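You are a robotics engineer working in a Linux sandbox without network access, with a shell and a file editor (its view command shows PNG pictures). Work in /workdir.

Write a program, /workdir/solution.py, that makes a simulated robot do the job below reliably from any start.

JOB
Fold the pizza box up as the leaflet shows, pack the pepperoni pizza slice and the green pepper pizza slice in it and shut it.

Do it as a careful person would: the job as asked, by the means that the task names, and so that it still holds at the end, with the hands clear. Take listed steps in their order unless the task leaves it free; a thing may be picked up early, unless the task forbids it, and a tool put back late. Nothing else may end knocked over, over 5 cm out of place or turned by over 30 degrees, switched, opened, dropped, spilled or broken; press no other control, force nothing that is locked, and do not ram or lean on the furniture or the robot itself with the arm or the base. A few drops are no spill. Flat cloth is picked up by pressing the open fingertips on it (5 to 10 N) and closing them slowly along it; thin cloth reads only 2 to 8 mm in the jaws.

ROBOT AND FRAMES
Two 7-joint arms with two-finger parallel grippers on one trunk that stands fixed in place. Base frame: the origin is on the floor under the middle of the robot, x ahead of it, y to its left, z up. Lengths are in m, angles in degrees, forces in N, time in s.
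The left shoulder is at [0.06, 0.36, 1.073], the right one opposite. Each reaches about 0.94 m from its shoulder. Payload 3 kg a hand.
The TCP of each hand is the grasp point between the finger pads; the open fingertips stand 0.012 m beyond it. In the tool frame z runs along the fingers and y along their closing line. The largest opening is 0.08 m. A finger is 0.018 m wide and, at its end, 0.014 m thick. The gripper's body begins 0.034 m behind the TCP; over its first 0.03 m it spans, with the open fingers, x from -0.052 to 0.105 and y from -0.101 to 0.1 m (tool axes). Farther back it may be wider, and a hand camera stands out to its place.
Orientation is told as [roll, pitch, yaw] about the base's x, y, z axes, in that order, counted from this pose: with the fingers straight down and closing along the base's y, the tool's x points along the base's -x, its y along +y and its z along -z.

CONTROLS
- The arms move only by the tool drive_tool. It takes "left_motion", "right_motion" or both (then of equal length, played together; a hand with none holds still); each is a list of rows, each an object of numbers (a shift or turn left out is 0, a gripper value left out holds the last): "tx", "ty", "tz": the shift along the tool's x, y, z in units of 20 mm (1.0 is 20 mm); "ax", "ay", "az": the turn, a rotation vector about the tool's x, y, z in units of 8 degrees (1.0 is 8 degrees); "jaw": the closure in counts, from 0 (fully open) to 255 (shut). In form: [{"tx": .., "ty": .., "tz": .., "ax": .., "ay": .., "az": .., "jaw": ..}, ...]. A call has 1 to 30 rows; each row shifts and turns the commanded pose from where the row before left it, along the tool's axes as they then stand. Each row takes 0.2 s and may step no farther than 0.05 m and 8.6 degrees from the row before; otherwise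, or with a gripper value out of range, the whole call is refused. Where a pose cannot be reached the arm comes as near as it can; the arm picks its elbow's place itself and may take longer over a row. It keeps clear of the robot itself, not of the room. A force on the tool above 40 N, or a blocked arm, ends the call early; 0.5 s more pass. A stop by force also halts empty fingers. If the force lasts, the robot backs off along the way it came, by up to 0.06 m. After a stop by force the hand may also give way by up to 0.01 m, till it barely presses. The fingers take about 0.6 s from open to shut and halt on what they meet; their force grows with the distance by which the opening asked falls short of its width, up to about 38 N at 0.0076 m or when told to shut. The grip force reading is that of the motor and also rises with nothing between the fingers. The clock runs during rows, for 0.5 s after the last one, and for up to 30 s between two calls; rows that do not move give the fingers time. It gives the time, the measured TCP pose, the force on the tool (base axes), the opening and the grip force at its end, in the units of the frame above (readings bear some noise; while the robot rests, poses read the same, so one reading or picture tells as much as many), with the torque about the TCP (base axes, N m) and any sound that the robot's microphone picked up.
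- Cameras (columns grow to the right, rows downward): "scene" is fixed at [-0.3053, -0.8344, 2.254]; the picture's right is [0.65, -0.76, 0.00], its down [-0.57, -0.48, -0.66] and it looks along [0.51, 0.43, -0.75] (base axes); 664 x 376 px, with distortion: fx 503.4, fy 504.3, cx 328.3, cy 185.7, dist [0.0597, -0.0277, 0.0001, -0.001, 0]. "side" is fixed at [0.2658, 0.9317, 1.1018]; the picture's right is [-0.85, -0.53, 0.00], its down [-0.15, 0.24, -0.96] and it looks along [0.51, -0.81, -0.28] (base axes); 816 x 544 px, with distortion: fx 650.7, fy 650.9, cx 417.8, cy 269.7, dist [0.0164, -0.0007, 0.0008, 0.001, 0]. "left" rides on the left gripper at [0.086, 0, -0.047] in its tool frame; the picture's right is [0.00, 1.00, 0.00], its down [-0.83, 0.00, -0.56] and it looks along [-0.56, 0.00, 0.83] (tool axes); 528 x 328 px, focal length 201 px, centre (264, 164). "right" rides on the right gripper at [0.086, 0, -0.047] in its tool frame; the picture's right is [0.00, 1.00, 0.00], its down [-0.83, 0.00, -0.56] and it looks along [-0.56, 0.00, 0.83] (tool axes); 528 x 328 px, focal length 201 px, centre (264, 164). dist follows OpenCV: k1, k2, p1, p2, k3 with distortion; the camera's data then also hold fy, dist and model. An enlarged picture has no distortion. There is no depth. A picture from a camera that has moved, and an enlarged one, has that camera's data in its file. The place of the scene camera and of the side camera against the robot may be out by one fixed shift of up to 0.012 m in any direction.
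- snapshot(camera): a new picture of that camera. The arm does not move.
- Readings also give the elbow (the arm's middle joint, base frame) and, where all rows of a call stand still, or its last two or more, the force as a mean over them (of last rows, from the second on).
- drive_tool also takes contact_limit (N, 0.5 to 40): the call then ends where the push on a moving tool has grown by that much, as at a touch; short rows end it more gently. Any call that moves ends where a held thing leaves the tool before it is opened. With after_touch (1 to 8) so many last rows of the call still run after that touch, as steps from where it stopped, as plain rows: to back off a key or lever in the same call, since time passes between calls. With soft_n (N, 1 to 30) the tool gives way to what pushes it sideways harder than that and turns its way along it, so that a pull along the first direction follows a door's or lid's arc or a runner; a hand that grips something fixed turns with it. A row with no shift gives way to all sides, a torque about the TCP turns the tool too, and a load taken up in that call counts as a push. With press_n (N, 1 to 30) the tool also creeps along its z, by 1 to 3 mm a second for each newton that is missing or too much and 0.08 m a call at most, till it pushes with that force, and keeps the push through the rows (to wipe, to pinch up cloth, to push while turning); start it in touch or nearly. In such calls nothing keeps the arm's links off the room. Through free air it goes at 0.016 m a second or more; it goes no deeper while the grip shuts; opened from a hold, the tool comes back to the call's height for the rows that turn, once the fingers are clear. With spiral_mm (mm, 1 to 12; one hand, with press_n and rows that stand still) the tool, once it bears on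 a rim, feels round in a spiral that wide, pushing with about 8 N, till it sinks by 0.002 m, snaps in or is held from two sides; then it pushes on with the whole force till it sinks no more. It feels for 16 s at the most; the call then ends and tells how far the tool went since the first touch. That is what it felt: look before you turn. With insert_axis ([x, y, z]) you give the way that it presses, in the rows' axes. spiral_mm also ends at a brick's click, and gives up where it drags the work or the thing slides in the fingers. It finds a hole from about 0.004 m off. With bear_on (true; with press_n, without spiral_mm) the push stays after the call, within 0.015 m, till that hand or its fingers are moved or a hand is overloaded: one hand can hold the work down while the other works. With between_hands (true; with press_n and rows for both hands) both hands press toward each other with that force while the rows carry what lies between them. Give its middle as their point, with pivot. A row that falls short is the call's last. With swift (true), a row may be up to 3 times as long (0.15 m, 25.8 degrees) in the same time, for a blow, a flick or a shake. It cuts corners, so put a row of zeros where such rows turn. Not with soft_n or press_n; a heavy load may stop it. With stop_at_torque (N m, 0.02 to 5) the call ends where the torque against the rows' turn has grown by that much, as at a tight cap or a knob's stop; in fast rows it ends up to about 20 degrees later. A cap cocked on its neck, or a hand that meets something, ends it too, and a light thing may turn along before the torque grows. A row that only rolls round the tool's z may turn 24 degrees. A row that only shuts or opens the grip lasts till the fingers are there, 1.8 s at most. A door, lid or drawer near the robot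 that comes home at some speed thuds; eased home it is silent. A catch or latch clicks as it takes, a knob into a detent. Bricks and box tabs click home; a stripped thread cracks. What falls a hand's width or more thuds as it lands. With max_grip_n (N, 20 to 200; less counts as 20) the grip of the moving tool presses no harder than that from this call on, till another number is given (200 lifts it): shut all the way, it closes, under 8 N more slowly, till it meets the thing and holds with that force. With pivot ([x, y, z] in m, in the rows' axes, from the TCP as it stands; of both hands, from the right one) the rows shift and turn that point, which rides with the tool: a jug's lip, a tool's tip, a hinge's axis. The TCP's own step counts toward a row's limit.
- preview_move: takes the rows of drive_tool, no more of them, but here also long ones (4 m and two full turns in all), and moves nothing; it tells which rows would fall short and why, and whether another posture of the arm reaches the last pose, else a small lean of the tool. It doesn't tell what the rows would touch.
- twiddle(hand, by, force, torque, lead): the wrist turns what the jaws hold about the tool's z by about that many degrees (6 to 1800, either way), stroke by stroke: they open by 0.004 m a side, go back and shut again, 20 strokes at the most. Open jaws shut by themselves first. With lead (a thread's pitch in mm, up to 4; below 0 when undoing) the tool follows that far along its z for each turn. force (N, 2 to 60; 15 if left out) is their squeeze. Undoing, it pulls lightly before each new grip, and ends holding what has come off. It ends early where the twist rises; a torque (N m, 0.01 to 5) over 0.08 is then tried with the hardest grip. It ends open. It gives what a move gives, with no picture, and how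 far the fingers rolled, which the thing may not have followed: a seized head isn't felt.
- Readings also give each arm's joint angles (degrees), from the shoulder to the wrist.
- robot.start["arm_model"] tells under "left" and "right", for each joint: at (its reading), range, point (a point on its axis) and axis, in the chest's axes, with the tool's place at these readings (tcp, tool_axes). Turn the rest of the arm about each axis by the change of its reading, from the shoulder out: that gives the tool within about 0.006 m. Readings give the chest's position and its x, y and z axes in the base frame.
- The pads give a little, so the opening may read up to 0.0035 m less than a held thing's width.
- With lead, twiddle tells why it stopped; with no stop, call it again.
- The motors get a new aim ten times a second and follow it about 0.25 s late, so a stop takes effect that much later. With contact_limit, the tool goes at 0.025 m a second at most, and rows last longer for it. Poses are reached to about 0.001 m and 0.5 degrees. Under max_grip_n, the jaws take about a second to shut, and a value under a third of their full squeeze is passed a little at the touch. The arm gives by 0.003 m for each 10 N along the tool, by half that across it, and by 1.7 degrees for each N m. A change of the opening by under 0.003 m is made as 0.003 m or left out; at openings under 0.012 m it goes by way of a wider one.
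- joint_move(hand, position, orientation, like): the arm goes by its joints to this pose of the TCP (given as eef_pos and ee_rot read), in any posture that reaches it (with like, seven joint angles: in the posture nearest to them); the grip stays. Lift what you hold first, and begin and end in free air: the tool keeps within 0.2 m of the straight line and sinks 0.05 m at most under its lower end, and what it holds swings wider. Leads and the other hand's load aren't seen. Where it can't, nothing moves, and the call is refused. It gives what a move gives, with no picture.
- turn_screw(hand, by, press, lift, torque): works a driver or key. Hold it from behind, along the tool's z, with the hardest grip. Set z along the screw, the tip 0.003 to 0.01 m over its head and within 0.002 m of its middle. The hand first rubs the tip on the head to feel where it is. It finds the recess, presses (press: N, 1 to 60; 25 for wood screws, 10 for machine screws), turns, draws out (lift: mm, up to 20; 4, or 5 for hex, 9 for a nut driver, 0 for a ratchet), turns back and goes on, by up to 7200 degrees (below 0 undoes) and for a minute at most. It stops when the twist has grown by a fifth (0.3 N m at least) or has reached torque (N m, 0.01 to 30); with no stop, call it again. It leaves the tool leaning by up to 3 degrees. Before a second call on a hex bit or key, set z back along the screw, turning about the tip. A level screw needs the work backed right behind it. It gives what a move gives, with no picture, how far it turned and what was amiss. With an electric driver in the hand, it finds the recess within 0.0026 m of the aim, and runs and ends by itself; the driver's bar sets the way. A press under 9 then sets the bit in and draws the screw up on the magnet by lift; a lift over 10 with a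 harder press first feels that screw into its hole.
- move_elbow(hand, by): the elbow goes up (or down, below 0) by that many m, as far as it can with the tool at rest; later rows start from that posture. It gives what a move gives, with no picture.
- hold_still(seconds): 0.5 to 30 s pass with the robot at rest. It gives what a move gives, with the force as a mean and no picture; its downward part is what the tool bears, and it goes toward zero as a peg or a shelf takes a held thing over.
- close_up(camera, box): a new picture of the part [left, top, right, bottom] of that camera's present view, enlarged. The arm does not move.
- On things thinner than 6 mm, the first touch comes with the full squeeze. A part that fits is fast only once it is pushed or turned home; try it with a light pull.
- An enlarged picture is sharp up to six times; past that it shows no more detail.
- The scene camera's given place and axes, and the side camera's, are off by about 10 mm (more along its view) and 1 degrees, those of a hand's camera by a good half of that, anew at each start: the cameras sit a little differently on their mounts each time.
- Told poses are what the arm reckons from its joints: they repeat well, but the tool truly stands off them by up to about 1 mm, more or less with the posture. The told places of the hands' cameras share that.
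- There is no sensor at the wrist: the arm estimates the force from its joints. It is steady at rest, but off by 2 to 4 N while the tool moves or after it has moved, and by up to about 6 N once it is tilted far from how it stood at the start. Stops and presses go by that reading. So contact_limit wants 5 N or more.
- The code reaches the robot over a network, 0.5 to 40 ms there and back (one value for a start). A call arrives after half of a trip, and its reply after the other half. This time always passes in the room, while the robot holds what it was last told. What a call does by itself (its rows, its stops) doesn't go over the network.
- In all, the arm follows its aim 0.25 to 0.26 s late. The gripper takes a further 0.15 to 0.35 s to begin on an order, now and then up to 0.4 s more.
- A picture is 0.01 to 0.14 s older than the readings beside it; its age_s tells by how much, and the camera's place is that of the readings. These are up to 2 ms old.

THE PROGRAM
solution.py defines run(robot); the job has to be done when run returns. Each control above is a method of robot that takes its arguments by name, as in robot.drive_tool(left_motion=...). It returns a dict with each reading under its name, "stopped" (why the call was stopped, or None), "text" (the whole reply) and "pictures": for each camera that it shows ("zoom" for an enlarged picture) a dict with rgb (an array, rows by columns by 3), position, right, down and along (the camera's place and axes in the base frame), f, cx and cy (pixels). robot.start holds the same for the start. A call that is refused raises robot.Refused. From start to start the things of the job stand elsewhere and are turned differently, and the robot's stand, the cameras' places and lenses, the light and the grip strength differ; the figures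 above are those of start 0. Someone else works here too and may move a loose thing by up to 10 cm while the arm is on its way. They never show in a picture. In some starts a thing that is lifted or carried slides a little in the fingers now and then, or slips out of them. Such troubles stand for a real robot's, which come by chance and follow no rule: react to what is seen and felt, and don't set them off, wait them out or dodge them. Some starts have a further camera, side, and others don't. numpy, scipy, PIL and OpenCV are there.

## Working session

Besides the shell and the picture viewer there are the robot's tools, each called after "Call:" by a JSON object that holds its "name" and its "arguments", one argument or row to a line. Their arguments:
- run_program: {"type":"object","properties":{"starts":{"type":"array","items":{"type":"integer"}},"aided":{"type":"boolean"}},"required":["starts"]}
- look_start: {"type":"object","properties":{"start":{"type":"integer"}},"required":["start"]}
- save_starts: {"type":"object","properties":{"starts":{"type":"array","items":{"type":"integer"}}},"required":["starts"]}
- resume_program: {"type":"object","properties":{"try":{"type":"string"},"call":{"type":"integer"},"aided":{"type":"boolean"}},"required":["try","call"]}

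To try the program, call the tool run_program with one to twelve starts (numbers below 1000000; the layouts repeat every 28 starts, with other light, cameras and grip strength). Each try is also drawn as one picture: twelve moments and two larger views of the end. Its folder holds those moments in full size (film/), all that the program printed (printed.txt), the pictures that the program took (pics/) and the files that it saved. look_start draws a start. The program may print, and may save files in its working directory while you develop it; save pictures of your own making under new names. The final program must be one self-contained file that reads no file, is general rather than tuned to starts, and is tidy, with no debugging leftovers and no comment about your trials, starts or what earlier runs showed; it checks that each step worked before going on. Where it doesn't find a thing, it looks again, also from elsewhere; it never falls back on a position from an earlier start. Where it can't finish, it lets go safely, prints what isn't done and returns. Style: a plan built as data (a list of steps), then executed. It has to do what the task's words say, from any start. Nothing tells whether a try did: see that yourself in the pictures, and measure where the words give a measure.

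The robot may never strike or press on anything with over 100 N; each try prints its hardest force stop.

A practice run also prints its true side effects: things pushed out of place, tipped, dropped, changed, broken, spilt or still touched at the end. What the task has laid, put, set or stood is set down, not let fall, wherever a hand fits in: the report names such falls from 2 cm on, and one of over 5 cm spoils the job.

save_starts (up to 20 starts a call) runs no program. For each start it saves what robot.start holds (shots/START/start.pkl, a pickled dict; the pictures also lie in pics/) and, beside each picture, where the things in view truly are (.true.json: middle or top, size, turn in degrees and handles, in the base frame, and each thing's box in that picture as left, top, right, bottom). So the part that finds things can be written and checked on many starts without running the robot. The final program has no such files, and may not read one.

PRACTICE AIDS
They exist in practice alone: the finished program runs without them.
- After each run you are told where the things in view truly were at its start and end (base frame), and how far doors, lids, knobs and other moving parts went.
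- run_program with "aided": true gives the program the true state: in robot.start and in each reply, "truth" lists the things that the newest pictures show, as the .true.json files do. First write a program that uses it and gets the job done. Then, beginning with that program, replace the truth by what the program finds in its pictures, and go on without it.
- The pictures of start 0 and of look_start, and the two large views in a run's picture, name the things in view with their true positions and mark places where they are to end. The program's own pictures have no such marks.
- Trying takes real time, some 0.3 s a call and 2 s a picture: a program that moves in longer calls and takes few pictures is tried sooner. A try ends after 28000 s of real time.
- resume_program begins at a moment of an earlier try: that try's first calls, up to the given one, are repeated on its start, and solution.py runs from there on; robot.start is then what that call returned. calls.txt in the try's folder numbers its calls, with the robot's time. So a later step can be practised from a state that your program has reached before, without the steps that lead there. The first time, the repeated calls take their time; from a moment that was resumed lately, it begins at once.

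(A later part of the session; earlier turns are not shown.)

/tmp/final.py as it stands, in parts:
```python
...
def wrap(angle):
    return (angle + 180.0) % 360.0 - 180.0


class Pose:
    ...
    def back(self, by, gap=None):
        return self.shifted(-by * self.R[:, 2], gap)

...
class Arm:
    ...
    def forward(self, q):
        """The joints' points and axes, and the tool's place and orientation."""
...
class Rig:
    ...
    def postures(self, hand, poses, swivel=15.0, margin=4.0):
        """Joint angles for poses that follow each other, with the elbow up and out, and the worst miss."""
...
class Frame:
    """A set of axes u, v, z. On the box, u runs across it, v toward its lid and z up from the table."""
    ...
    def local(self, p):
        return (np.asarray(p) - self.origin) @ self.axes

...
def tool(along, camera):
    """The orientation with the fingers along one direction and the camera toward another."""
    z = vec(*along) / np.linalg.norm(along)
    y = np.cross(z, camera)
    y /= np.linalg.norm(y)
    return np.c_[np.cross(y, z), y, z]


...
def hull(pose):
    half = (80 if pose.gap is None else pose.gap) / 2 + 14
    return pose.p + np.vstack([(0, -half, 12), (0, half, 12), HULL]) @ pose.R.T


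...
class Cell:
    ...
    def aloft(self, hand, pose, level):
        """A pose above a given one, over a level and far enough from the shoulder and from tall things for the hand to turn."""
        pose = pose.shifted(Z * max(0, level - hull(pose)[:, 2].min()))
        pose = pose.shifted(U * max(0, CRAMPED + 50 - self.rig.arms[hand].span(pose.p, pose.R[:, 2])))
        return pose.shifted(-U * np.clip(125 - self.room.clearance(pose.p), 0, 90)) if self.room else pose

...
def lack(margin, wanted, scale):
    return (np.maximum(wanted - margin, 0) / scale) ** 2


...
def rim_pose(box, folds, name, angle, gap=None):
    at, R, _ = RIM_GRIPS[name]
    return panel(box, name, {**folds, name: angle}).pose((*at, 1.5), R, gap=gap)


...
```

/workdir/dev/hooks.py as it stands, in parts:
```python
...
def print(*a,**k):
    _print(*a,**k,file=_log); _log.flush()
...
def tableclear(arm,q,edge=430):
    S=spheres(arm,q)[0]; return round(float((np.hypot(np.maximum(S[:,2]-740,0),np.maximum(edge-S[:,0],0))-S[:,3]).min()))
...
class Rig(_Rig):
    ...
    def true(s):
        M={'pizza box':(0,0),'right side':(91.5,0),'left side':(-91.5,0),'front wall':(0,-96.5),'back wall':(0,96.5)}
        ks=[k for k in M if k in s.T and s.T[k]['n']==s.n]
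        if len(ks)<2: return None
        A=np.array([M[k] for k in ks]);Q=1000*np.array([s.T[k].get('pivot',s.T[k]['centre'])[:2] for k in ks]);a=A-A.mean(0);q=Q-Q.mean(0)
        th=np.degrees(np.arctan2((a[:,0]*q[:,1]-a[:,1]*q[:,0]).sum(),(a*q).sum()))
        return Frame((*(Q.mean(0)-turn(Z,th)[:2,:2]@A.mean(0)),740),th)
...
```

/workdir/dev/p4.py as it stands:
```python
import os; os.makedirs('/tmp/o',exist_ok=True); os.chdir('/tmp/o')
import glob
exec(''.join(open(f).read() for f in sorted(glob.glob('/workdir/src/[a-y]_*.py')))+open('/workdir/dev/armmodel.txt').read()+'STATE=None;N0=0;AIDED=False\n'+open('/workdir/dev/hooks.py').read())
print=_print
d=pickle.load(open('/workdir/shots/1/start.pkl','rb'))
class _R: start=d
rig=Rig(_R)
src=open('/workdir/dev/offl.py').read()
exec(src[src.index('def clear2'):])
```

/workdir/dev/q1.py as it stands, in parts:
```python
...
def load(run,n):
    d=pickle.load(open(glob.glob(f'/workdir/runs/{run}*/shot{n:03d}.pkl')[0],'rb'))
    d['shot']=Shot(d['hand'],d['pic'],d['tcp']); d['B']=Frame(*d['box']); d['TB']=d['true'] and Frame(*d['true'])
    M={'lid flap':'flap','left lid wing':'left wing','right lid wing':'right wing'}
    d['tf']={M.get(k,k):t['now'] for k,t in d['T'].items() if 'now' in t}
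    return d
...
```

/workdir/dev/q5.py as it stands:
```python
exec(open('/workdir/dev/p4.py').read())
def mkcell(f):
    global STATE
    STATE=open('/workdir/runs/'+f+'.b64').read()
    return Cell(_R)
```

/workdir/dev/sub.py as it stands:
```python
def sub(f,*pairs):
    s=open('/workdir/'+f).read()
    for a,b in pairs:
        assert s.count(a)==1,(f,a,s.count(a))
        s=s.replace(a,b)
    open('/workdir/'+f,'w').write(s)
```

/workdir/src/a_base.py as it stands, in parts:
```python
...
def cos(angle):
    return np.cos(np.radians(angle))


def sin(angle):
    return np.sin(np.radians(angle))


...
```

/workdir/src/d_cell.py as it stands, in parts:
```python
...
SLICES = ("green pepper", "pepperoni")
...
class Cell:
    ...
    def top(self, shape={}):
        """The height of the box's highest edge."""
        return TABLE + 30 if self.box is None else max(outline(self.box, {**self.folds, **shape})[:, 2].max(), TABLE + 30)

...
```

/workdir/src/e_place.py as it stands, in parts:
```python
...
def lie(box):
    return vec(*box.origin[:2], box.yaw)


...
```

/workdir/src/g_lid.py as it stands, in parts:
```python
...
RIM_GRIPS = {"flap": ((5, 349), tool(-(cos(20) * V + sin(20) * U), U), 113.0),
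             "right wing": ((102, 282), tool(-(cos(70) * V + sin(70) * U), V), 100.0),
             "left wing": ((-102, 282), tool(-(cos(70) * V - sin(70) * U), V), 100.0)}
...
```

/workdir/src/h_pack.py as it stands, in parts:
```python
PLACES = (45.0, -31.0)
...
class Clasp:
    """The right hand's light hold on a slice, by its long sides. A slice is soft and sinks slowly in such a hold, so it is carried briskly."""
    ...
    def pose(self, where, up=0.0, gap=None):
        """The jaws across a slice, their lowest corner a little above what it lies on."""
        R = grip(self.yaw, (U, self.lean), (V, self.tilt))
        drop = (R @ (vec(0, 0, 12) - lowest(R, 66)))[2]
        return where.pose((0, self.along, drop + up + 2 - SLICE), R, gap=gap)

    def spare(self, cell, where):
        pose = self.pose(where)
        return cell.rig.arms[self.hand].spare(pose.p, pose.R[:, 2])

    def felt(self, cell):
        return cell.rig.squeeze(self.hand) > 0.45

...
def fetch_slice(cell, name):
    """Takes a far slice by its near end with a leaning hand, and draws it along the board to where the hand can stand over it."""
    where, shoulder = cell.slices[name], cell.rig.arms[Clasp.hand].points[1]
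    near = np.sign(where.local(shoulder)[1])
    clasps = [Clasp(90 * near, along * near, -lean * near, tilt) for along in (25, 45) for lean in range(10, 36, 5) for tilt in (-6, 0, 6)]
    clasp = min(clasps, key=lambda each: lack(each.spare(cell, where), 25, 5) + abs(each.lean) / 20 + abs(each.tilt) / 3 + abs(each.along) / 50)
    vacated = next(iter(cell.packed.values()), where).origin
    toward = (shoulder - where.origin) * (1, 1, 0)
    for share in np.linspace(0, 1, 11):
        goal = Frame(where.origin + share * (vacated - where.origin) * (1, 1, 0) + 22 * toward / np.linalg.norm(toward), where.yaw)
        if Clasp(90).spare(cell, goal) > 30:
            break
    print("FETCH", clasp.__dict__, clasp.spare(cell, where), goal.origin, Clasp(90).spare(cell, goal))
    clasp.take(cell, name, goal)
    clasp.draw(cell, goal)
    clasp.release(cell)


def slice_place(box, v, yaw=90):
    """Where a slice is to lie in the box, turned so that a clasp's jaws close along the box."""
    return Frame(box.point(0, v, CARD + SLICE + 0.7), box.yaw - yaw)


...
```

```bash
cd /workdir && cp -r src /tmp/src_bak6 && cat > /tmp/e1.py <<'E'
exec(open('/workdir/dev/sub.py').read())
sub('src/h_pack.py',
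('''    where, shoulder = cell.slices[name], cell.rig.arms[Clasp.hand].points[1]
    near = np.sign(where.local(shoulder)[1])
    clasps = [Clasp(90 * near, along * near, -lean * near, tilt) for along in (25, 45) for lean in range(10, 36, 5) for tilt in (-6, 0, 6)]
    clasp = min(clasps, key=lambda each: lack(each.spare(cell, where), 25, 5) + abs(each.lean) / 20 + abs(each.tilt) / 3 + abs(each.along) / 50)
    vacated''','''    where, shoulder = cell.slices[name], cell.rig.arms[Clasp.hand].points[1]
    vacated'''),
('''            break
    print("FETCH"''','''            break
    near = np.sign(where.local(shoulder)[1])
    clasps = [Clasp(yaw * near, along * near, -lean * near, tilt)
              for yaw, most in ((90, 35), (-90, 20)) for lean in range(10, most + 1, 5) for along in (25, 45) for tilt in (-6, 0, 6)]
    clasps.sort(key=lambda each: lack(each.spare(cell, where), 25, 5) + abs(each.lean) / 20 + abs(each.tilt) / 3 + abs(each.along) / 50)
    clasp = next((each for each in clasps if each.easy(cell, where, goal)), clasps[0])
    print("FETCH"'''),
('''    def felt(self, cell):''','''    def easy(self, cell, *places):
        """Whether the arm can hold a slice like this at each of some places, with its elbow at ease and its wrist clear of its stops."""
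        poses = [self.pose(places[0], 170)] + [self.pose(where) for where in places]
        if self.spare(cell, places[0]) < 3:
            return False
        angles, miss = cell.rig.postures(self.hand, poses, margin=10)
        return miss < 1 and all(abs(q[2]) < 45 for q in angles)

    def felt(self, cell):'''))
E
python3 /tmp/e1.py; cat > /tmp/t2.py <<'E'
exec(open('/workdir/dev/q5.py').read())
import json,time
cell=mkcell('096_start39/state445'); rig=cell.rig
cell.room.maps=[m*0+300 for m in cell.room.maps]
rng=np.random.default_rng(0)
L=[]
for k in range(28):
    T={}
    for f in glob.glob('/workdir/shots/%d/pics/*.true.json'%k)+glob.glob('/workdir/shots/%d/*.true.json'%k):
        d=json.load(open(f)); d=d if isinstance(d,list) else d.get('things',d)
        for t in d: T[t['name']]=t
    L.append({n[:-12]:Frame((*(1000*np.array(T[n]['centre'][:2])),766),T[n]['yaw']) for n in T if 'slice' in n})
class Done(Exception): pass
def take(self,cell,name,then):
    seen=cell.slices[name]; pose=self.pose(seen,70,70)
    end=cell.aloft('right',pose,cell.top()+25)
    a,m=rig.postures('right',[end,pose,self.pose(seen),self.pose(then)])
    print('    take',name,seen.origin[:2].round(),round(seen.yaw),(self.yaw,self.along,self.lean,self.tilt),'spare %.0f'%self.spare(cell,seen),'miss %.1f'%m,a[0].round(),a[2].round())
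    self.name,self.rest=name,seen
Clasp.take=take
def draw(self,cell,goal): cell.slices[self.name]=goal
Clasp.draw=draw; Clasp.release=lambda s,c:None
_p=print
for k,S in enumerate(L):
    cell.slices=dict(S); cell.packed={}
    _p(k)
    for i in range(2):
        name = max((each for each in SLICES if each not in cell.packed), key=lambda each: Clasp(90).spare(cell, cell.slices[each]))
        for _ in range(3):
            where=cell.slices[name]
            if Clasp(90).spare(cell, where) > 5: break
            t=time.time(); fetch_slice(cell,name); _p('    %.1f s'%(time.time()-t))
        clasp = Clasp(min((-90, 90), key=lambda yaw: abs(wrap(where.yaw + yaw - 40))))
        if clasp.spare(cell,where)<45: clasp.take(cell,name,slice_place(cell.box,PLACES[i],clasp.yaw))
        cell.packed[name]=where
E
python3 /tmp/t2.py | grep -v FETCH
```

```text
0
1
2
    take green pepper [ 833. -210.] -77 (90, 0.0, 0.0, 0.0) spare 12 miss 0.0 [  2.  57.  17.  50. -15.  75.   3.] [  4.  73.  15.  48. -17.  61.   3.]
3
    take green pepper [ 896. -240.] -100 (np.float64(-90.0), np.float64(-25.0), np.float64(15.0), 0) spare 25 miss 0.0 [  -1.   53.   18.   62.  -24.   54. -150.] [   1.   70.   15.   57.  -27.   42. -147.]
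    0.4 s
    take green pepper [ 811. -234.] -100 (90, 0.0, 0.0, 0.0) spare 38 miss 0.0 [ -3.  49.  19.  66. -16.  68.  26.] [ -1.  64.  16.  64. -18.  54.  27.]
4
    take green pepper [853. -57.] -93 (np.float64(-90.0), np.float64(-25.0), np.float64(20.0), 0) spare 30 miss 0.0 [  11.   52.   19.   66.  -30.   49. -139.] [  13.   70.   15.   59.  -35.   38. -135.]
    0.4 s
    take green pepper [768. -64.] -93 (90, 0.0, 0.0, 0.0) spare 32 miss 0.0 [ 11.  50.  19.  62. -16.  69.  32.] [ 13.  66.  16.  61. -18.  55.  33.]
5
6
    take green pepper [ 825. -156.] -51 (90, 0.0, 0.0, 0.0) spare 8 miss 0.0 [  7.  59.  17.  47. -15.  76. -19.] [  8.  75.  15.  44. -16.  63. -19.]
7
    take pepperoni [847. -62.] 142 (np.float64(-90.0), np.float64(45.0), np.float64(-10.0), 0) spare 25 miss 0.0 [  7.  53.  19.  61. -10.  60. -30.] [  9.  69.  16.  57. -11.  47. -31.]
    0.4 s
    take pepperoni [ 785. -118.] 142 (-90, 0.0, 0.0, 0.0) spare 36 miss 0.0 [  7.  49.  19.  64. -16.  69. -27.] [  8.  65.  16.  63. -18.  54. -26.]
8
    take pepperoni [ 840. -300.] 88 (-90, 0.0, 0.0, 0.0) spare 18 miss 0.0 [ -5.  55.  18.  54. -15.  73.  12.] [ -4.  71.  15.  52. -17.  59.  12.]
9
10
    take green pepper [ 860. -209.] -98 (np.float64(-90.0), np.float64(-25.0), np.float64(10.0), 0) spare 41 miss 0.0 [  -1.   48.   19.   69.  -21.   57. -150.] [   1.   65.   16.   65.  -25.   43. -148.]
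    0.3 s
    take green pepper [ 807. -210.] -98 (90, 0.0, 0.0, 0.0) spare 38 miss 0.0 [ -1.  49.  19.  65. -16.  68.  26.] [  1.  65.  16.  64. -18.  54.  27.]
11
    take pepperoni [841. -92.] 151 (np.float64(-90.0), np.float64(25.0), np.float64(-15.0), 0) spare 28 miss 0.0 [  4.  52.  19.  64.  -5.  56. -44.] [  7.  69.  16.  59.  -5.  43. -47.]
    0.7 s
    take pepperoni [ 795. -140.] 151 (-90, 0.0, 0.0, 0.0) spare 33 miss 0.0 [  5.  50.  19.  63. -16.  69. -38.] [  7.  66.  16.  61. -18.  55. -37.]
12
13
    take pepperoni [ 865. -125.] 123 (np.float64(90.0), np.float64(25.0), np.float64(-15.0), 0) spare 32 miss 0.0 [   3.   51.   19.   66.  -12.   51. -193.] [   5.   68.   16.   61.  -14.   38. -194.]
    0.3 s
14
    take pepperoni [ 901. -168.] 141 (np.float64(90.0), np.float64(25.0), np.float64(-30.0), 0) spare 23 miss 0.0 [ 18.  54. -15.  63.  43.  48. 115.] [  7.  72.   4.  55.  30.  34. 115.]
    0.4 s
    take pepperoni [ 815. -244.] 141 (-90, 0.0, 0.0, 0.0) spare 36 miss 0.0 [ -3.  49.  19.  64. -16.  69. -36.] [ -1.  65.  16.  63. -18.  54. -35.]
15
16
    take pepperoni [789. -85.] 75 (-90, 0.0, 0.0, 0.0) spare 21 miss 0.0 [ 11.  54.  18.  56. -15.  72.  41.] [ 12.  70.  16.  54. -17.  58.  42.]
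17
    take green pepper [773. -47.] -35 (90, 0.0, 0.0, 0.0) spare 21 miss 0.0 [ 14.  54.  18.  56. -15.  72. -25.] [ 15.  69.  16.  55. -17.  58. -25.]
18
19
    take pepperoni [ 906. -234.] 62 (np.float64(90.0), np.float64(25.0), np.float64(-25.0), 0) spare 24 miss 0.0 [   1.   54.   18.   62.  -39.   51. -121.] [   3.   72.   15.   54.  -45.   41. -115.]
    0.4 s
    take pepperoni [ 803. -187.] 62 (-90, 0.0, 0.0, 0.0) spare 37 miss 0.0 [  1.  49.  19.  65. -16.  68.  48.] [  3.  65.  16.  64. -18.  54.  49.]
20
    take green pepper [ 809. -224.] -173 (-90, 0.0, 0.0, 0.0) spare 38 miss 0.0 [ -2.  49.  19.  66. -16.  68. -80.] [  0.  64.  16.  64. -18.  54. -79.]
    take pepperoni [783. -66.] -168 (-90, 0.0, 0.0, 0.0) spare 19 miss 0.0 [ 12.  54.  18.  55. -15.  72. -74.] [ 14.  70.  16.  53. -17.  59. -74.]
21
    take green pepper [ 839. -216.] 170 (-90, 0.0, 0.0, 0.0) spare 8 miss 0.0 [  3.  59.  17.  46. -15.  76. -65.] [  4.  75.  15.  44. -16.  63. -65.]
    take pepperoni [862. -58.] 175 (np.float64(90.0), np.float64(45.0), np.float64(-35.0), 6) spare 10 miss 0.0 [ 2. 58. 18. 56. 21. 54. 93.] [ 6. 77. 15. 45. 25. 47. 85.]
    0.3 s
    take pepperoni [ 818. -224.] 175 (-90, 0.0, 0.0, 0.0) spare 29 miss 0.0 [ -1.  51.  19.  61. -15.  70. -68.] [  1.  67.  16.  59. -18.  56. -68.]
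22
23
    take pepperoni [ 913. -218.] 90 (np.float64(90.0), np.float64(45.0), np.float64(-15.0), 0) spare 28 miss 0.0 [  -1.   52.   18.   64.  -21.   52. -160.] [   1.   70.   15.   58.  -25.   40. -158.]
    0.3 s
    take pepperoni [ 811. -218.] 90 (-90, 0.0, 0.0, 0.0) spare 35 miss 0.0 [ -1.  50.  19.  64. -16.  69.  17.] [  1.  65.  16.  63. -18.  54.  18.]
24
25
26
    take green pepper [ 812. -129.] -65 (90, 0.0, 0.0, 0.0) spare 13 miss 0.0 [  8.  57.  18.  51. -15.  74.  -3.] [ 10.  72.  15.  49. -17.  61.  -2.]
27
    take pepperoni [ 778. -101.] 121 (-90, 0.0, 0.0, 0.0) spare 36 miss 0.0 [  8.  49.  19.  65. -16.  68.  -4.] [ 10.  65.  16.  63. -18.  54.  -4.]
```

```bash
cd /workdir && cat > /tmp/e1.py <<'E'
exec(open('/workdir/dev/sub.py').read())
sub('src/h_pack.py',
('''        """Whether the arm can hold a slice like this at each of some places, with its elbow at ease and its wrist clear of its stops."""
        poses = [self.pose(places[0], 170)] + [self.pose(where) for where in places]
        if self.spare(cell, places[0]) < 3:
            return False
        angles, miss = cell.rig.postures(self.hand, poses, margin=10)
        return miss < 1 and all(abs(q[2]) < 45 for q in angles)
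''','''        """Whether the arm can come down on a slice and hold it like this at each of some places, with the wrist's roll clear of its stops."""
        low, high = cell.rig.arms[self.hand].range[6] + (8, -8)
        angles, miss = cell.rig.postures(self.hand, [self.pose(places[0], 170), *map(self.pose, places)])
        return miss < 1 and all(low < q[6] < high for q in angles)
'''),
('''    clasp = next((each for each in clasps if each.easy(cell, where, goal)), clasps[0])''','''    clasp = next((each for each in clasps if each.spare(cell, where) > 3 and each.easy(cell, where, goal)), clasps[0])'''))
E
python3 /tmp/e1.py; python3 /tmp/t2.py | grep -v FETCH | grep -A2 "^\(14\|21\|11\|7\|13\)$"; cat > /tmp/t3.py <<'E'
s=open('/tmp/t2.py').read()
s=s.replace("cell.slices=dict(S);","cell.slices={n:Frame(f.origin+np.r_[rng.uniform(-70,70,2),0],f.yaw+rng.uniform(-20,20)) for n,f in S.items()};").replace("enumerate(L)","enumerate(L*3)")
exec(s)
E
python3 /tmp/t3.py | grep -v FETCH | grep take | awk '{for(i=1;i<=NF;i++) if($i=="spare"){s=$(i+1); m=$(i+3)}; if (s<12 || m>0.5) print}' | sed 's/np.float64//g' | cut -c1-170
```

```text
7
    take pepperoni [847. -62.] 142 (np.float64(-90.0), np.float64(45.0), np.float64(-10.0), 0) spare 25 miss 0.0 [  7.  53.  19.  61. -10.  60. -30.] [  9.  69.  16.  57. -11.  47. -31.]
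    0.4 s
--
11
    take pepperoni [841. -92.] 151 (np.float64(-90.0), np.float64(25.0), np.float64(-15.0), 0) spare 28 miss 0.0 [  4.  52.  19.  64.  -5.  56. -44.] [  7.  69.  16.  59.  -5.  43. -47.]
    0.3 s
--
13
    take pepperoni [ 865. -125.] 123 (np.float64(90.0), np.float64(25.0), np.float64(-15.0), 0) spare 32 miss 0.0 [   3.   51.   19.   66.  -12.   51. -193.] [   5.   68.   16.   61.  -14.   38. -194.]
    0.3 s
14
    take pepperoni [ 901. -168.] 141 (np.float64(-90.0), np.float64(45.0), np.float64(-20.0), 0) spare 20 miss 0.0 [ -2.  54.  18.  61.  -1.  52. -44.] [  0.  72.  15.  54.   0.  41. -48.]
    0.9 s
--
21
    take green pepper [ 839. -216.] 170 (-90, 0.0, 0.0, 0.0) spare 8 miss 0.0 [  3.  59.  17.  46. -15.  76. -65.] [  4.  75.  15.  44. -16.  63. -65.]
    take pepperoni [862. -58.] 175 (np.float64(90.0), np.float64(45.0), np.float64(-35.0), 6) spare 10 miss 0.0 [ 2. 58. 18. 56. 21. 54. 93.] [ 6. 77. 15. 45. 25. 47. 85.]
    take pepperoni [ 928. -131.] 133 ((-90.0), (45.0), (-20.0), 6) spare 6 miss 0.0 [  4.  59.  17.  52. -11.  50. -29.] [  6.  79.  15.  41. -11.  40. -31.]
    take green pepper [ 853. -341.] 145 (-90, 0.0, 0.0, 0.0) spare 6 miss 0.0 [ -6.  60.  17.  45. -15.  77. -49.] [ -5.  76.  15.  42. -16.  64. -49.]
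    take pepperoni [916. -96.] 160 ((90.0), (45.0), (-35.0), 6) spare -3 miss 2.0 [  2.  63.  17.  49.  17.  49. 106.] [  2.  90.  31.  27.   0.  45. 105.]
    take pepperoni [802. -78.] 125 (-90, 0.0, 0.0, 0.0) spare 6 miss 0.0 [ 13.  60.  17.  45. -15.  77.  -9.] [ 14.  76.  15.  42. -16.  64.  -9.]
    take pepperoni [ 970. -129.] 140 ((90.0), (45.0), (-35.0), 6) spare -19 miss 15.3 [ 27.  78. -57.  34.  85.  58. 115.] [ 12.  89.  -4.  27.  38.  33. 115.]
    take green pepper [ 900. -190.] -177 ((90.0), (45.0), (-10.0), 6) spare -27 miss 15.1 [ 3. 71. 11. 27. -0. 71. 93.] [ 4. 85. 10. 27. -0. 56. 91.]
    take green pepper [ 846. -251.] -80 (90, 0.0, 0.0, 0.0) spare 7 miss 0.0 [  0.  60.  17.  45. -15.  77.   3.] [  1.  76.  15.  43. -16.  63.   3.]
```

```bash
cd /workdir && for r in 096_start28 096_start37 096_start44 096_start52 096_start31 096_start33; do echo == $r; sed -n '/STATE.*right wing/,/STATE.*pack one/p' runs/$r/log.txt | grep -v MERIT | cut -c1-175; done; cat dev/q6.py
```

```text
== 096_start28
STATE 372 bend the lid's right wing
SLIDE [618.4 151.8  19.9] -> [630.  160.   19.9] [630. 160.  75.] [600. 150.  75.] left -1 -90
LOOK 378 l [622. 151.  20.] moved 4.4 err [ 2.2 -0.2 -0.2] [98  0] bwall=35 flap=66 lid=-4 | bwall=33
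LOOK 390 l [599. 150.  75.] moved 1.4 err [ 0.9  0.4 -0.3] [101   0] bwall=35 flap=66 lid=-4 | bwall=33
LOOK 396 r [598. 151.  75.] moved 2.0 err [ 1.4  2.1 -0.2] [82  1] bwall=35 flap=66 lid=-4 | bwall=33
LOOK 416 r [599. 152.  75.] moved 1.8 err [1.9 1.8 0. ] [82  0] bwall=35 flap=66 lid=-4 Rwing=58 | bwall=32 lid=-2 Rwing=57
STATE 416 bend the lid's left wing
LOOK 422 l [600. 149.  75.] moved 4.4 err [-1.  -0.7 -0.2] [118   0] bwall=35 flap=66 lid=-4 Rwing=58 | bwall=32 lid=-2 Rwing=57
Could not bend the lid's left wing: a pose was out of reach.
STATE 433 bend the lid's left wing
LOOK 435 l [600. 147.  75.] moved 1.5 err [-1.1 -1.4 -0.2] [125   0] bwall=35 flap=66 lid=-4 Rwing=58 | bwall=32 lid=-2 flap=65 Rwing=57
STATE 435 bend the lid's left wing
SLIDE [599.9 147.4  74.7] -> [613.2 131.6  78.1] [626.6 115.8  81.6] [640. 100.  85.] left -1 -90
LOOK 438 l [600. 150.  75.] moved 2.4 err [ 1.  -0.9 -0.3] [100   0] bwall=35 flap=66 lid=-4 Rwing=58 | bwall=32 lid=-2 Rwing=57
LOOK 450 l [640. 101.  85.] moved 0.7 err [ 0.6 -0.5 -0.1] [100   0] bwall=35 flap=66 lid=-4 Rwing=58 | bwall=32 lid=-2 Rwing=57
LOOK 454 l [640.  98.  85.] moved 2.9 err [-2.2 -1.1 -0.1] [126   0] bwall=36 flap=66 lid=-4 Rwing=58 | bwall=32 lid=-2 Rwing=57
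LOOK 474 l [640.  97.  85.] moved 0.7 err [-0.7 -1.1 -0.1] [106   0] bwall=34 flap=66 Lwing=58 lid=-4 Rwing=58 | bwall=35 lid=-2 Rwing=57
STATE 474 pack one slice
== 096_start37
STATE 350 bend the lid's right wing
SLIDE [622.  154.1  20.5] -> [608.  146.   39.6] [594.  138.   58.8] [580. 130.  78.] left -1 -90
LOOK 356 l [621. 152.  20.] moved 3.0 err [-0.3 -0.6 -0.1] [101   0] bwall=33 flap=66 | bwall=33
LOOK 368 l [579. 129.  78.] moved 1.4 err [-0.8  1.1  0. ] [101   0] bwall=33 flap=66 | bwall=33
LOOK 374 r [580. 131.  78.] moved 2.5 err [1.2 0.9 0.3] [89  0] bwall=33 flap=66 | bwall=33
LOOK 394 r [579. 131.  78.] moved 0.4 err [1.6 0.5 0.1] [89  0] bwall=33 flap=66 Rwing=58 | bwall=32 Rwing=57
STATE 394 bend the lid's left wing
SLIDE [579.4 131.2  78.4] -> [579.6 117.5  79.1] [579.8 103.7  79.8] [580.   90.   80.5] left 1 -90
LOOK 400 l [579. 129.  78.] moved 2.9 err [-0.7  0.4 -0.2] [101   0] bwall=33 flap=66 Rwing=58 | bwall=32 Rwing=57
LOOK 412 l [579.  89.  81.] moved 1.5 err [-1.3 -0.3 -0.1] [97  0] bwall=33 flap=66 Rwing=58 | bwall=32 Rwing=57
LOOK 416 l [578.  90.  81.] moved 1.0 err [-0.9  0.6 -0.1] [94  0] bwall=33 flap=66 Rwing=58 | bwall=32 Rwing=57
SHORT 421 right hand out of reach, approached as far as the arm can: row 5 (row 5: joint 4, 5 at its end (1 is at the shoulder); short by 0.013 m and 0.0 degrees)
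Could not bend the lid's left wing: a pose was out of reach.
SHORT 424 right hand out of reach, approached as far as the arm can: row 4 (row 4: joint 4, 5 at its end (1 is at the shoulder); short by 0.01 m and 0.0 degrees)
While backing off: a pose was out of reach.
STATE 434 bend the lid's left wing
LOOK 436 l [577.  88.  81.] moved 1.9 err [-2.7  0.6 -0.1] [118   0] bwall=33 flap=66 Rwing=58 | bwall=33 flap=66 Rwing=57
STATE 436 bend the lid's left wing
LOOK 439 l [578.  90.  81.] moved 2.0 err [-0.9  0.6 -0.2] [94  0] bwall=33 flap=66 Rwing=58 | bwall=33 Rwing=57
SHORT 444 right hand out of reach, approached as far as the arm can: row 4 (row 4: joint 5 at its end (1 is at the shoulder); short by 0.007 m and 0.0 degrees)
Could not bend the lid's left wing: a pose was out of reach.
STATE 455 bend the lid's left wing
LOOK 457 l [577.  88.  81.] moved 1.7 err [-2.2  1.  -0.2] [144   0] bwall=34 flap=66 Rwing=58 | bwall=33 lid=-2 flap=66 Rwing=57
STATE 457 bend the lid's left wing
LOOK 460 l [577.  89.  81.] moved 1.2 err [-1.1  0.7 -0.3] [93  0] bwall=33 flap=66 Rwing=58 | bwall=33 lid=-2 Rwing=57
SHORT 465 right hand out of reach, approached as far as the arm can: row 5 (row 5: joint 4, 5 at its end (1 is at the shoulder); short by 0.013 m and 0.0 degrees)
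Could not bend the lid's left wing: a pose was out of reach.
SHORT 468 right hand out of reach, approached as far as the arm can: row 4 (row 4: joint 4, 5 at its end (1 is at the shoulder); short by 0.01 m and 0.0 degrees)
While backing off: a pose was out of reach.
STATE 478 bend the lid's left wing
LOOK 480 l [577.  88.  81.] moved 1.8 err [-2.   0.6  0. ] [119   0] bwall=33 flap=66 Rwing=58 | bwall=33 lid=-2 flap=66 Rwing=57
STATE 480 bend the lid's left wing
SLIDE [577.   87.9  80.7] -> [598.   92.   82.8] [619.   96.   84.9] [640. 100.  87.] left 1 -90
LOOK 483 l [578.  89.  81.] moved 1.5 err [-1.  -0.2 -0.1] [99  0] bwall=33 flap=66 Rwing=58 | bwall=33 lid=-2 Rwing=57
LOOK 495 l [639.  99.  87.] moved 1.7 err [-1.4  0.  -0.1] [101   0] bwall=33 flap=66 Rwing=58 | bwall=33 lid=-2 Rwing=57
LOOK 499 l [639.  99.  87.] moved 1.0 err [-1.   0.9 -0. ] [101   0] bwall=33 flap=66 Rwing=58 | bwall=33 lid=-2 Rwing=57
LOOK 519 l [639.  99.  87.] moved 1.0 err [-1.1  0.8 -0.3] [103   0] bwall=29 flap=66 Lwing=58 Rwing=58 | bwall=32 Lwing=58
STATE 519 pack one slice
== 096_start44
STATE 353 bend the lid's right wing
SLIDE [630.2 163.6   3.1] -> [600.  200.    3.1] [600. 200.  83.] [560. 200.  83.] right -1 -90
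LOOK 357 r [631. 163.   3.] moved 1.0 err [ 0.6 -0.8 -0.1] [71  0] bwall=37 flap=66 lid=-3 | bwall=35
LOOK 369 r [558. 202.  83.] moved 2.8 err [ 0.8  0.9 -0.2] [101   0] bwall=37 flap=66 lid=-3 | bwall=35
LOOK 373 r [557. 201.  83.] moved 1.9 err [-0.8  1.7 -0.1] [83  1] bwall=37 flap=66 lid=-3 | bwall=35
LOOK 393 r [558. 200.  83.] moved 1.2 err [-0.1  1.1 -0.1] [83  0] bwall=37 flap=66 lid=-3 Rwing=58 | bwall=34 Rwing=57
STATE 393 bend the lid's left wing
SLIDE [557.9 200.3  82.8] -> [600.  160.   82.8] [600.  160.   82.5] [590.  150.   82.5] left 1 -90
LOOK 399 l [560. 200.  83.] moved 2.4 err [-0.5 -1.  -0. ] [103   0] bwall=37 flap=66 lid=-3 Rwing=58 | bwall=34 Rwing=57
LOOK 411 l [590. 150.  83.] moved 0.6 err [-1.4 -1.1  0.1] [87  0] bwall=37 flap=66 lid=-3 Rwing=58 | bwall=34 Rwing=57
LOOK 415 l [588. 152.  83.] moved 2.8 err [0.3 0.6 0.3] [80  0] bwall=37 flap=66 lid=-3 Rwing=58 | bwall=34 Rwing=57
SHORT 420 right hand out of reach, approached as far as the arm can: row 4 (row 4: joint 5 at its end (1 is at the shoulder); short by 0.013 m and 1.0 degrees)
Could not bend the lid's left wing: a pose was out of reach.
STATE 433 bend the lid's left wing
LOOK 435 l [588. 152.  83.] moved 0.7 err [-0.5  1.1 -0. ] [105   0] bwall=36 flap=66 lid=-3 Rwing=58 | bwall=34 flap=65 Rwing=57
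STATE 435 bend the lid's left wing
SLIDE [587.8 151.6  83. ] -> [585.2 151.1  83.5] [582.6 150.5  84. ] [580.  150.   84.5] left 1 -90
LOOK 438 l [590. 151.  83.] moved 2.6 err [-0.6 -1.2  0.1] [90  0] bwall=36 flap=66 lid=-3 Rwing=58 | bwall=34 Rwing=57
LOOK 450 l [578. 149.  85.] moved 2.3 err [ 0.1 -1.   0. ] [88  0] bwall=36 flap=66 lid=-3 Rwing=58 | bwall=34 Rwing=57
LOOK 454 l [577. 150.  85.] moved 1.3 err [ 0.6 -0.1  0.2] [79  1] bwall=36 flap=66 lid=-3 Rwing=58 | bwall=34 Rwing=57
LOOK 474 l [577. 150.  85.] moved 1.5 err [-0.1  0.6  0.2] [80  0] bwall=36 flap=66 Lwing=58 lid=-3 Rwing=58 | bwall=35 Rwing=57
STATE 474 pack one slice
== 096_start52
STATE 317 bend the lid's right wing
SLIDE [551.5 173.7   1.2] -> [600.  120.    1.2] [600. 120.  78.] [600. 100.  78.] left -1 -90
LOOK 323 l [551. 172.   1.] moved 2.2 err [-0.3 -0.7  0.3] [77  0] bwall=35 flap=66 lid=-3 | bwall=33
LOOK 335 l [597. 100.  78.] moved 3.6 err [-1.2  0.4  0.3] [102   0] bwall=35 flap=66 lid=-3 | bwall=33
LOOK 341 r [598. 102.  79.] moved 2.4 err [ 0.6 -0.2  0.6] [94  1] bwall=35 flap=66 lid=-3 | bwall=33
LOOK 361 r [597. 102.  79.] moved 2.0 err [1.1 0.1 0.4] [92  1] bwall=35 flap=66 lid=-3 Rwing=58 | bwall=33 lid=-2 Rwing=57
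STATE 361 bend the lid's left wing
LOOK 367 l [596. 100.  79.] moved 2.6 err [-0.9  0.6  0.1] [94  1] bwall=34 flap=66 lid=-3 Rwing=58 | bwall=33 lid=-2 Rwing=57
SHORT 372 right hand out of reach, approached as far as the arm can: row 2 (row 2: joint 5 at its end (1 is at the shoulder); short by 0.008 m and 0.0 degrees)
Could not bend the lid's left wing: a pose was out of reach.
STATE 383 bend the lid's left wing
LOOK 385 l [596.  99.  79.] moved 2.4 err [-2.   0.7  0.1] [154   0] bwall=36 flap=66 lid=-3 Rwing=58 | bwall=33 lid=-2 flap=65 Rwing=57
STATE 385 bend the lid's left wing
LOOK 388 l [596.  99.  79.] moved 0.8 err [-1.5  1.1  0.1] [93  0] bwall=35 flap=66 lid=-3 Rwing=58 | bwall=33 lid=-2 Rwing=57
SHORT 393 right hand out of reach, approached as far as the arm can: row 4 (row 4: joint 5 at its end (1 is at the shoulder); short by 0.026 m and 1.0 degrees)
Could not bend the lid's left wing: a pose was out of reach.
STATE 404 bend the lid's left wing
LOOK 406 l [596.  97.  79.] moved 3.1 err [-2.6  0.6  0.1] [148   0] bwall=36 flap=66 lid=-3 Rwing=58 | bwall=33 lid=-2 flap=65 Rwing=57
STATE 406 bend the lid's left wing
LOOK 409 l [596.  98.  79.] moved 1.4 err [-1.3  0.9  0.1] [95  1] bwall=36 flap=66 lid=-3 Rwing=58 | bwall=33 lid=-2 Rwing=57
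SHORT 414 right hand out of reach, approached as far as the arm can: row 3 (row 3: joint 5 at its end (1 is at the shoulder); short by 0.007 m and 0.0 degrees)
Could not bend the lid's left wing: a pose was out of reach.
STATE 425 bend the lid's left wing
LOOK 427 l [596.  96.  79.] moved 1.7 err [-1.8  0.6 -0. ] [134   0] bwall=35 flap=66 lid=-3 Rwing=58 | bwall=33 lid=-2 flap=65 Rwing=57
STATE 427 bend the lid's left wing
SLIDE [596.1  96.5  79.4] -> [610.7  97.7  81.9] [625.4  98.8  84.5] [640. 100.  87.] left -1 -90
LOOK 430 l [597.  97.  79.] moved 0.8 err [-1.4 -0.  -0. ] [104   0] bwall=35 flap=66 lid=-3 Rwing=58 | bwall=33 lid=-2 Rwing=57
LOOK 442 l [638. 100.  87.] moved 2.3 err [-1.3  0.1  0.1] [102   0] bwall=35 flap=66 lid=-3 Rwing=58 | bwall=33 lid=-2 Rwing=57
LOOK 446 l [637.  99.  87.] moved 1.3 err [-1.4  1.4  0.1] [101   0] bwall=33 flap=66 lid=-3 Rwing=58 | bwall=33 lid=-2 Rwing=57
LOOK 466 l [637.  98.  87.] moved 1.7 err [-1.4  1.2  0.1] [101   0] bwall=27 flap=66 Lwing=58 lid=-3 Rwing=58 | bwall=32 lid=-2 Rwing=57
STATE 466 pack one slice
== 096_start31
STATE 352 bend the lid's right wing
SLIDE [669.4 146.9  20.2] -> [690.  120.   20.2] [690. 120.  85.] [650.  60.  85.] left -1 -90
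LOOK 358 l [671. 148.  20.] moved 2.7 err [ 2.1 -0.1 -0.2] [98  0] bwall=33 flap=66 lid=-2 | bwall=33
LOOK 370 l [650.  60.  85.] moved 0.1 err [ 1.8 -0.7  0. ] [100   0] bwall=33 flap=66 lid=-2 | bwall=32
LOOK 376 r [649.  57.  85.] moved 3.0 err [-0.8  0.4  0.1] [83  0] bwall=33 flap=66 lid=-2 | bwall=32
LOOK 396 r [648.  57.  85.] moved 1.5 err [-0.9  0.5  0. ] [84  0] bwall=33 flap=66 lid=-2 Rwing=58 | bwall=32 Rwing=57
STATE 396 bend the lid's left wing
LOOK 402 l [649.  59.  85.] moved 2.4 err [ 0.9 -1.  -0. ] [117   0] bwall=33 flap=66 lid=-2 Rwing=58 | bwall=32 Rwing=57
LOOK 422 l [649.  58.  85.] moved 0.8 err [ 0.7 -0.1 -0.1] [89  0] bwall=33 flap=66 Lwing=58 lid=-2 Rwing=58 | bwall=33 lid=-2 Rwing=57
STATE 422 pack one slice
== 096_start33
STATE 363 bend the lid's right wing
SLIDE [611.9 121.9  -0.6] -> [630.  120.   -0.6] [630. 120.  85.] [620. 100.  85.] left -1 -90
LOOK 369 l [610. 120.  -1.] moved 2.4 err [-0.7 -0.2 -0.1] [64  2] bwall=34 flap=66 lid=-2 | bwall=33
LOOK 381 l [619. 100.  85.] moved 1.3 err [-0.9  0.6 -0.3] [85  1] bwall=34 flap=66 lid=-2 | bwall=33
LOOK 387 r [619. 103.  85.] moved 2.9 err [ 1.6  0.3 -0.1] [86  0] bwall=34 flap=66 lid=-2 | bwall=33
LOOK 407 r [619. 103.  85.] moved 1.0 err [ 1.4  0.5 -0.1] [86  0] bwall=34 flap=66 lid=-2 Rwing=58 | bwall=33 Rwing=57
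STATE 407 bend the lid's left wing
LOOK 413 l [619. 101.  85.] moved 1.9 err [-0.3  0.3 -0.1] [86  0] bwall=34 flap=66 lid=-2 Rwing=58 | bwall=33 Rwing=57
LOOK 433 l [618. 101.  85.] moved 1.2 err [-1.1  0.8 -0.1] [88  1] bwall=34 flap=66 Lwing=58 lid=-2 Rwing=58 | bwall=34 Rwing=57
STATE 433 pack one slice
exec(open('/workdir/dev/q5.py').read())
c=mkcell('092_start4/state398'); print(lie(c.box),c.folds)
name='left wing'; hand='right'
for pl in (lie(c.box),(640,100,85),(600,120,85),(580,150,75),(580,150,92)):
    box=Frame((*pl[:2],740),pl[2]); c.box=box
    at=lambda a,g=None: rim_pose(box,c.folds,name,a,g)
    P=at(0,70).back(60); A=c.aloft(hand,P,c.top()+25)
    for sw in (15,-10,40):
        qs,miss=c.rig.postures(hand,[A,P,at(50),at(100)],sw)
        print(pl,sw,round(miss,1),[q.round().astype(int).tolist() for q in qs])
print(A.p,P.p,P.R)
```

```bash
cd /workdir && cat > /tmp/t4.py <<'E'
exec(open('/workdir/dev/q5.py').read())
c=mkcell('096_start52/state361'); print(lie(c.box),c.folds)
name='left wing'; hand='right'
for pl in ((596,100,79),(578,90,81),(640,100,85)):
  box=Frame((*pl[:2],740),pl[2]); c.box=box
  for ang,cam in ((70,V),(90,V),(110,V),(125,V),(70,-V),(90,-V),(110,-V)):
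    RIM_GRIPS[name]=((-102,282),tool(-(cos(ang)*V-sin(ang)*U),cam),100.)
    at=lambda a,g=None: rim_pose(box,c.folds,name,a,g)
    P=at(0,70).back(45); A=c.aloft(hand,P,c.top()+25)
    qs,miss=c.rig.postures(hand,[A,P,at(0),at(50),at(100)],15)
    low=min(hull(p)[:,2].min() for p in (P,at(0),at(50),at(100)))-740
    print(pl,ang,cam[1],round(miss,1),'low %d'%low,' '.join(str(q.round().astype(int).tolist()).replace(' ','') for q in (qs[1],qs[3],qs[4])))
E
python3 /tmp/t4.py; grep -n "^ *3[67][0-9]" runs/096_start52/calls.txt | cut -c1-200 | sed -n 6,16p
```

```text
[597.2 102.3  79.1] {'left side': 90, 'left front ear': 90, 'left back ear': np.float64(85.50694353776277), 'right side': 90, 'right front ear': 90, 'right back ear': np.float64(85.72961264881518), 'front wall': np.float64(89.05746532133794), 'wall top': 80, 'inner wall': 100, 'back wall': np.float64(34.658048566598914), 'lid': np.float64(-3.151564534436947), 'flap': 65.53999999999999, 'right wing': 57.99999999999999}
(596, 100, 79) 70 1.0 0.0 low 5 [-9,26,49,164,160,73,-79] [5,20,53,138,116,5,-34] [16,23,39,125,-11,50,69]
(596, 100, 79) 90 1.0 0.0 low -3 [1,31,27,156,127,82,-70] [0,20,48,141,84,30,-11] [19,29,32,116,8,64,54]
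(596, 100, 79) 110 1.0 0.0 low -31 [1,42,20,143,100,88,-65] [3,27,35,134,70,54,-8] [21,37,25,106,20,80,46]
(596, 100, 79) 125 1.0 0.0 low -49 [3,50,17,130,85,94,-61] [7,35,27,126,63,71,-7] [22,45,22,98,28,92,43]
(596, 100, 79) 70 -1.0 49.2 low 5 [-53,95,48,162,-36,-29,-148] [-9,30,51,154,-22,-19,-95] [16,23,39,125,-11,50,-111]
(596, 100, 79) 90 -1.0 15.5 low -3 [105,48,-53,161,160,113,-205] [0,20,48,141,84,30,-191] [19,29,32,116,8,64,-126]
(596, 100, 79) 110 -1.0 5.6 low -31 [-86,-67,131,149,160,141,-205] [-103,-29,139,133,89,82,-192] [-119,-37,160,104,42,91,-149]
(578, 90, 81) 70 1.0 0.0 low 5 [-2,20,42,168,158,77,-74] [2,16,56,143,114,9,-33] [12,21,43,130,-11,48,68]
(578, 90, 81) 90 1.0 0.0 low -3 [-2,31,26,159,122,82,-71] [-7,18,53,145,83,32,-13] [16,26,35,121,7,62,53]
(578, 90, 81) 110 1.0 0.0 low -31 [-2,41,20,145,95,88,-65] [0,25,37,138,68,55,-9] [19,35,27,111,19,79,44]
(578, 90, 81) 125 1.0 0.0 low -49 [1,49,17,132,81,95,-61] [5,33,28,129,60,72,-8] [20,42,23,103,26,91,41]
(578, 90, 81) 70 -1.0 45.0 low 5 [-58,95,43,166,-38,-29,-152] [-16,30,57,158,-18,-19,-103] [12,21,43,130,-11,49,-112]
(578, 90, 81) 90 -1.0 14.5 low -3 [106,50,-53,164,160,118,-205] [95,17,-50,145,96,56,-193] [61,23,-12,120,27,67,-142]
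(578, 90, 81) 110 -1.0 5.4 low -31 [-86,-70,131,151,160,146,-205] [-97,-30,132,136,89,86,-195] [-118,-34,160,109,40,89,-151]
(640, 100, 85) 70 1.0 0.0 low 5 [-9,22,39,159,141,68,-69] [-1,19,50,141,86,13,-16] [13,25,37,123,-14,53,60]
(640, 100, 85) 90 1.0 0.0 low -3 [-7,33,26,149,110,77,-62] [-4,22,42,137,66,38,-6] [18,32,29,111,3,70,47]
(640, 100, 85) 110 1.0 0.0 low -31 [-5,44,20,134,87,87,-55] [1,31,30,126,56,62,-4] [20,42,23,97,14,88,42]
(640, 100, 85) 125 1.0 0.0 low -49 [-1,53,17,120,75,97,-51] [5,40,24,116,51,79,-3] [21,50,20,87,21,102,41]
(640, 100, 85) 70 -1.0 12.3 low 5 [112,40,-63,163,160,92,-205] [-1,19,50,141,86,13,-196] [13,25,37,123,-14,53,-120]
(640, 100, 85) 90 -1.0 0.0 low -3 [95,59,-54,155,158,125,-205] [-4,22,42,137,66,38,-186] [18,32,29,111,3,70,-133]
(640, 100, 85) 110 -1.0 0.0 low -31 [84,75,-53,140,153,149,-205] [71,36,-43,124,82,92,-194] [25,40,18,97,17,89,-140]
365:365 781.8 s joint_move
366:366 783.4 s drive_tool
367:367 783.4 s snapshot
368:368 786.4 s drive_tool
369:369 788.8 s drive_tool
370:370 789.9 s drive_tool
371:371 795.1 s joint_move
372:372 796.4 s drive_tool
373:373 797.1 s drive_tool
374:374 798.3 s drive_tool
375:375 802.9 s joint_move
```

```bash
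cd /workdir && cat > /tmp/t4.py <<'E'
exec(open('/workdir/dev/q5.py').read())
c=mkcell('096_start52/state361'); print(c.room.edge)
name='left wing'; hand='right'
for pl in ((596,100,79),(640,100,85),(600,100,95)):
  box=Frame((*pl[:2],740),pl[2]); c.box=box
  for sw in (-30,0,15,30,45,60,75,90):
    at=lambda a,g=None: rim_pose(box,c.folds,name,a,g)
    P=at(0,70).back(45); A=c.aloft(hand,P,c.top()+25)
    qs,miss=c.rig.postures(hand,[A,P,at(0),at(50),at(100)],sw)
    print(pl,sw,round(miss,1),' '.join(str(q.round().astype(int).tolist()).replace(' ','') for q in (qs[0],qs[1],qs[3],qs[4])),tableclear(c.rig.arms[hand],qs[1]),c.rig.arms[hand].forward(qs[1])[0][3].round())
  H=hull(P); print(A.p,P.p,H[np.argsort(H[:,2])[:4]].round())
E
python3 /tmp/t4.py
```

```text
430.0
(596, 100, 79) -30 0.1 [-8,-34,60,163,158,54,-20] [-9,26,49,164,160,73,-79] [112,19,-54,143,111,31,-12] [95,24,-41,124,28,54,42] 190 [ 253. -327. 1334.]
(596, 100, 79) 0 0.1 [6,-24,43,162,157,50,-31] [-9,26,49,164,160,73,-79] [49,12,9,141,111,17,-21] [50,18,5,125,6,50,57] 190 [ 253. -327. 1334.]
(596, 100, 79) 15 0.0 [49,-18,-3,160,157,43,-47] [-9,26,49,164,160,73,-79] [5,20,53,138,116,5,-34] [16,23,39,125,-11,50,69] 190 [ 253. -327. 1334.]
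(596, 100, 79) 30 49.2 [-57,68,91,167,0,-29,50] [-53,95,48,162,-36,-29,32] [-14,33,60,155,-2,-18,66] [3,30,52,125,-22,52,77] 148 [ 294. -572.  990.]
(596, 100, 79) 45 49.2 [-57,68,91,167,0,-29,50] [-53,95,48,162,-36,-29,32] [-18,40,72,152,34,-20,33] [0,32,56,124,-25,53,79] 148 [ 294. -572.  990.]
(596, 100, 79) 60 49.2 [-57,68,91,167,0,-29,50] [-53,95,48,162,-36,-29,32] [-19,44,76,150,48,-22,19] [-4,35,60,124,-29,55,82] 148 [ 294. -572.  990.]
(596, 100, 79) 75 49.2 [-57,68,91,167,0,-29,50] [-53,95,48,162,-36,-29,32] [-15,34,62,155,4,-18,61] [-9,41,65,123,-37,58,87] 148 [ 294. -572.  990.]
(596, 100, 79) 90 49.2 [-57,68,91,167,0,-29,50] [-53,95,48,162,-36,-29,32] [-17,38,70,153,26,-19,41] [-15,55,74,122,-50,67,95] 148 [ 294. -572.  990.]
[ 363.8   -1.2 1025.5] [301.4  -1.2 850.9] [[ 255.  -36.  754.]
 [ 221. -100.  767.]
 [ 210.   -5.  784.]
 [ 176.  -69.  798.]]
(640, 100, 85) -30 0.1 [65,-14,-32,155,133,46,-39] [99,30,-53,163,160,89,-38] [110,26,-64,142,102,46,-12] [94,28,-46,122,28,57,30] 144 [  93. -153. 1323.]
(640, 100, 85) 0 0.0 [29,-12,4,156,134,52,-34] [29,16,5,160,146,76,-59] [40,12,8,141,92,24,-16] [46,20,4,123,3,52,48] 144 [ 203. -272. 1353.]
(640, 100, 85) 15 0.0 [32,-12,1,156,134,51,-34] [-9,22,39,159,141,68,-69] [-1,19,50,141,86,13,-16] [13,25,37,123,-14,53,60] 144 [ 245. -339. 1341.]
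(640, 100, 85) 30 0.0 [0,-15,33,157,135,57,-29] [-31,34,55,157,138,58,-79] [-22,34,71,144,63,-2,-1] [4,28,46,122,-21,54,65] 144 [ 281. -415. 1307.]
(640, 100, 85) 45 0.1 [92,-23,-60,153,134,38,-48] [47,17,-10,161,148,79,-56] [-21,33,70,144,65,-2,-3] [-9,38,60,121,-34,59,74] 144 [ 186. -249. 1353.]
(640, 100, 85) 60 24.5 [-60,77,87,163,0,-29,39] [-58,95,50,160,-34,-29,30] [-27,38,66,151,2,-6,48] [-9,39,61,121,-35,59,74] 126 [ 276. -591.  992.]
(640, 100, 85) 75 24.5 [-60,77,87,163,0,-29,39] [-58,95,50,160,-34,-29,30] [-36,53,63,141,-82,8,115] [-14,47,68,120,-44,65,80] 126 [ 276. -591.  992.]
(640, 100, 85) 90 24.5 [-60,77,87,163,0,-29,38] [-58,95,50,160,-34,-29,30] [-36,54,63,141,-82,9,115] [-17,51,71,119,-48,68,82] 126 [ 276. -591.  992.]
[ 426.1  -31.5 1025.5] [357.6 -31.5 850.9] [[ 315.  -70.  754.]
 [ 288. -138.  767.]
 [ 268.  -45.  784.]
 [ 240. -112.  798.]]
(600, 100, 95) -30 0.1 [60,-13,-40,153,108,56,-29] [89,31,-57,165,138,99,-43] [103,15,-60,147,90,43,-21] [82,16,-33,132,13,49,30] 136 [ 132. -160. 1321.]
(600, 100, 95) 0 0.0 [17,-10,3,154,111,64,-26] [18,16,4,162,124,78,-59] [30,8,13,148,83,30,-20] [43,14,7,133,-1,48,40] 136 [ 215. -304. 1355.]
(600, 100, 95) 15 0.1 [-6,-11,25,154,112,68,-25] [-21,21,39,161,119,67,-65] [-20,16,64,149,74,19,-16] [5,19,44,132,-16,50,51] 136 [ 241. -375. 1344.]
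(600, 100, 95) 30 0.1 [0,-10,19,154,112,66,-25] [-44,34,57,159,115,54,-71] [-35,30,77,152,50,7,-1] [-5,23,54,132,-23,52,57] 136 [ 261. -456. 1311.]
(600, 100, 95) 45 0.4 [-64,63,69,148,-86,-23,115] [-61,85,41,162,-58,-29,49] [-40,36,76,155,20,2,22] [-12,28,61,131,-29,54,61] 136 [ 263. -613. 1037.]
(600, 100, 95) 60 0.4 [-64,64,69,148,-87,-23,115] [-61,85,41,162,-58,-29,49] [-42,41,69,155,-20,3,53] [-14,30,63,131,-32,55,63] 136 [ 263. -613. 1036.]
(600, 100, 95) 75 0.4 [-72,76,77,158,-48,-11,73] [-61,85,41,162,-58,-29,49] [-56,77,72,147,-84,33,95] [-24,48,75,129,-50,66,75] 136 [ 263. -613. 1036.]
(600, 100, 95) 90 0.4 [-73,79,87,162,-4,-11,36] [-62,86,41,162,-56,-28,47] [-60,91,74,147,-92,46,96] [-27,58,79,128,-58,74,80] 136 [ 257. -617. 1031.]
[ 449.1  -78.5 1025.5] [344.8 -78.5 850.9] [[ 310. -124.  754.]
 [ 294. -195.  767.]
 [ 258. -107.  784.]
 [ 243. -179.  798.]]
```

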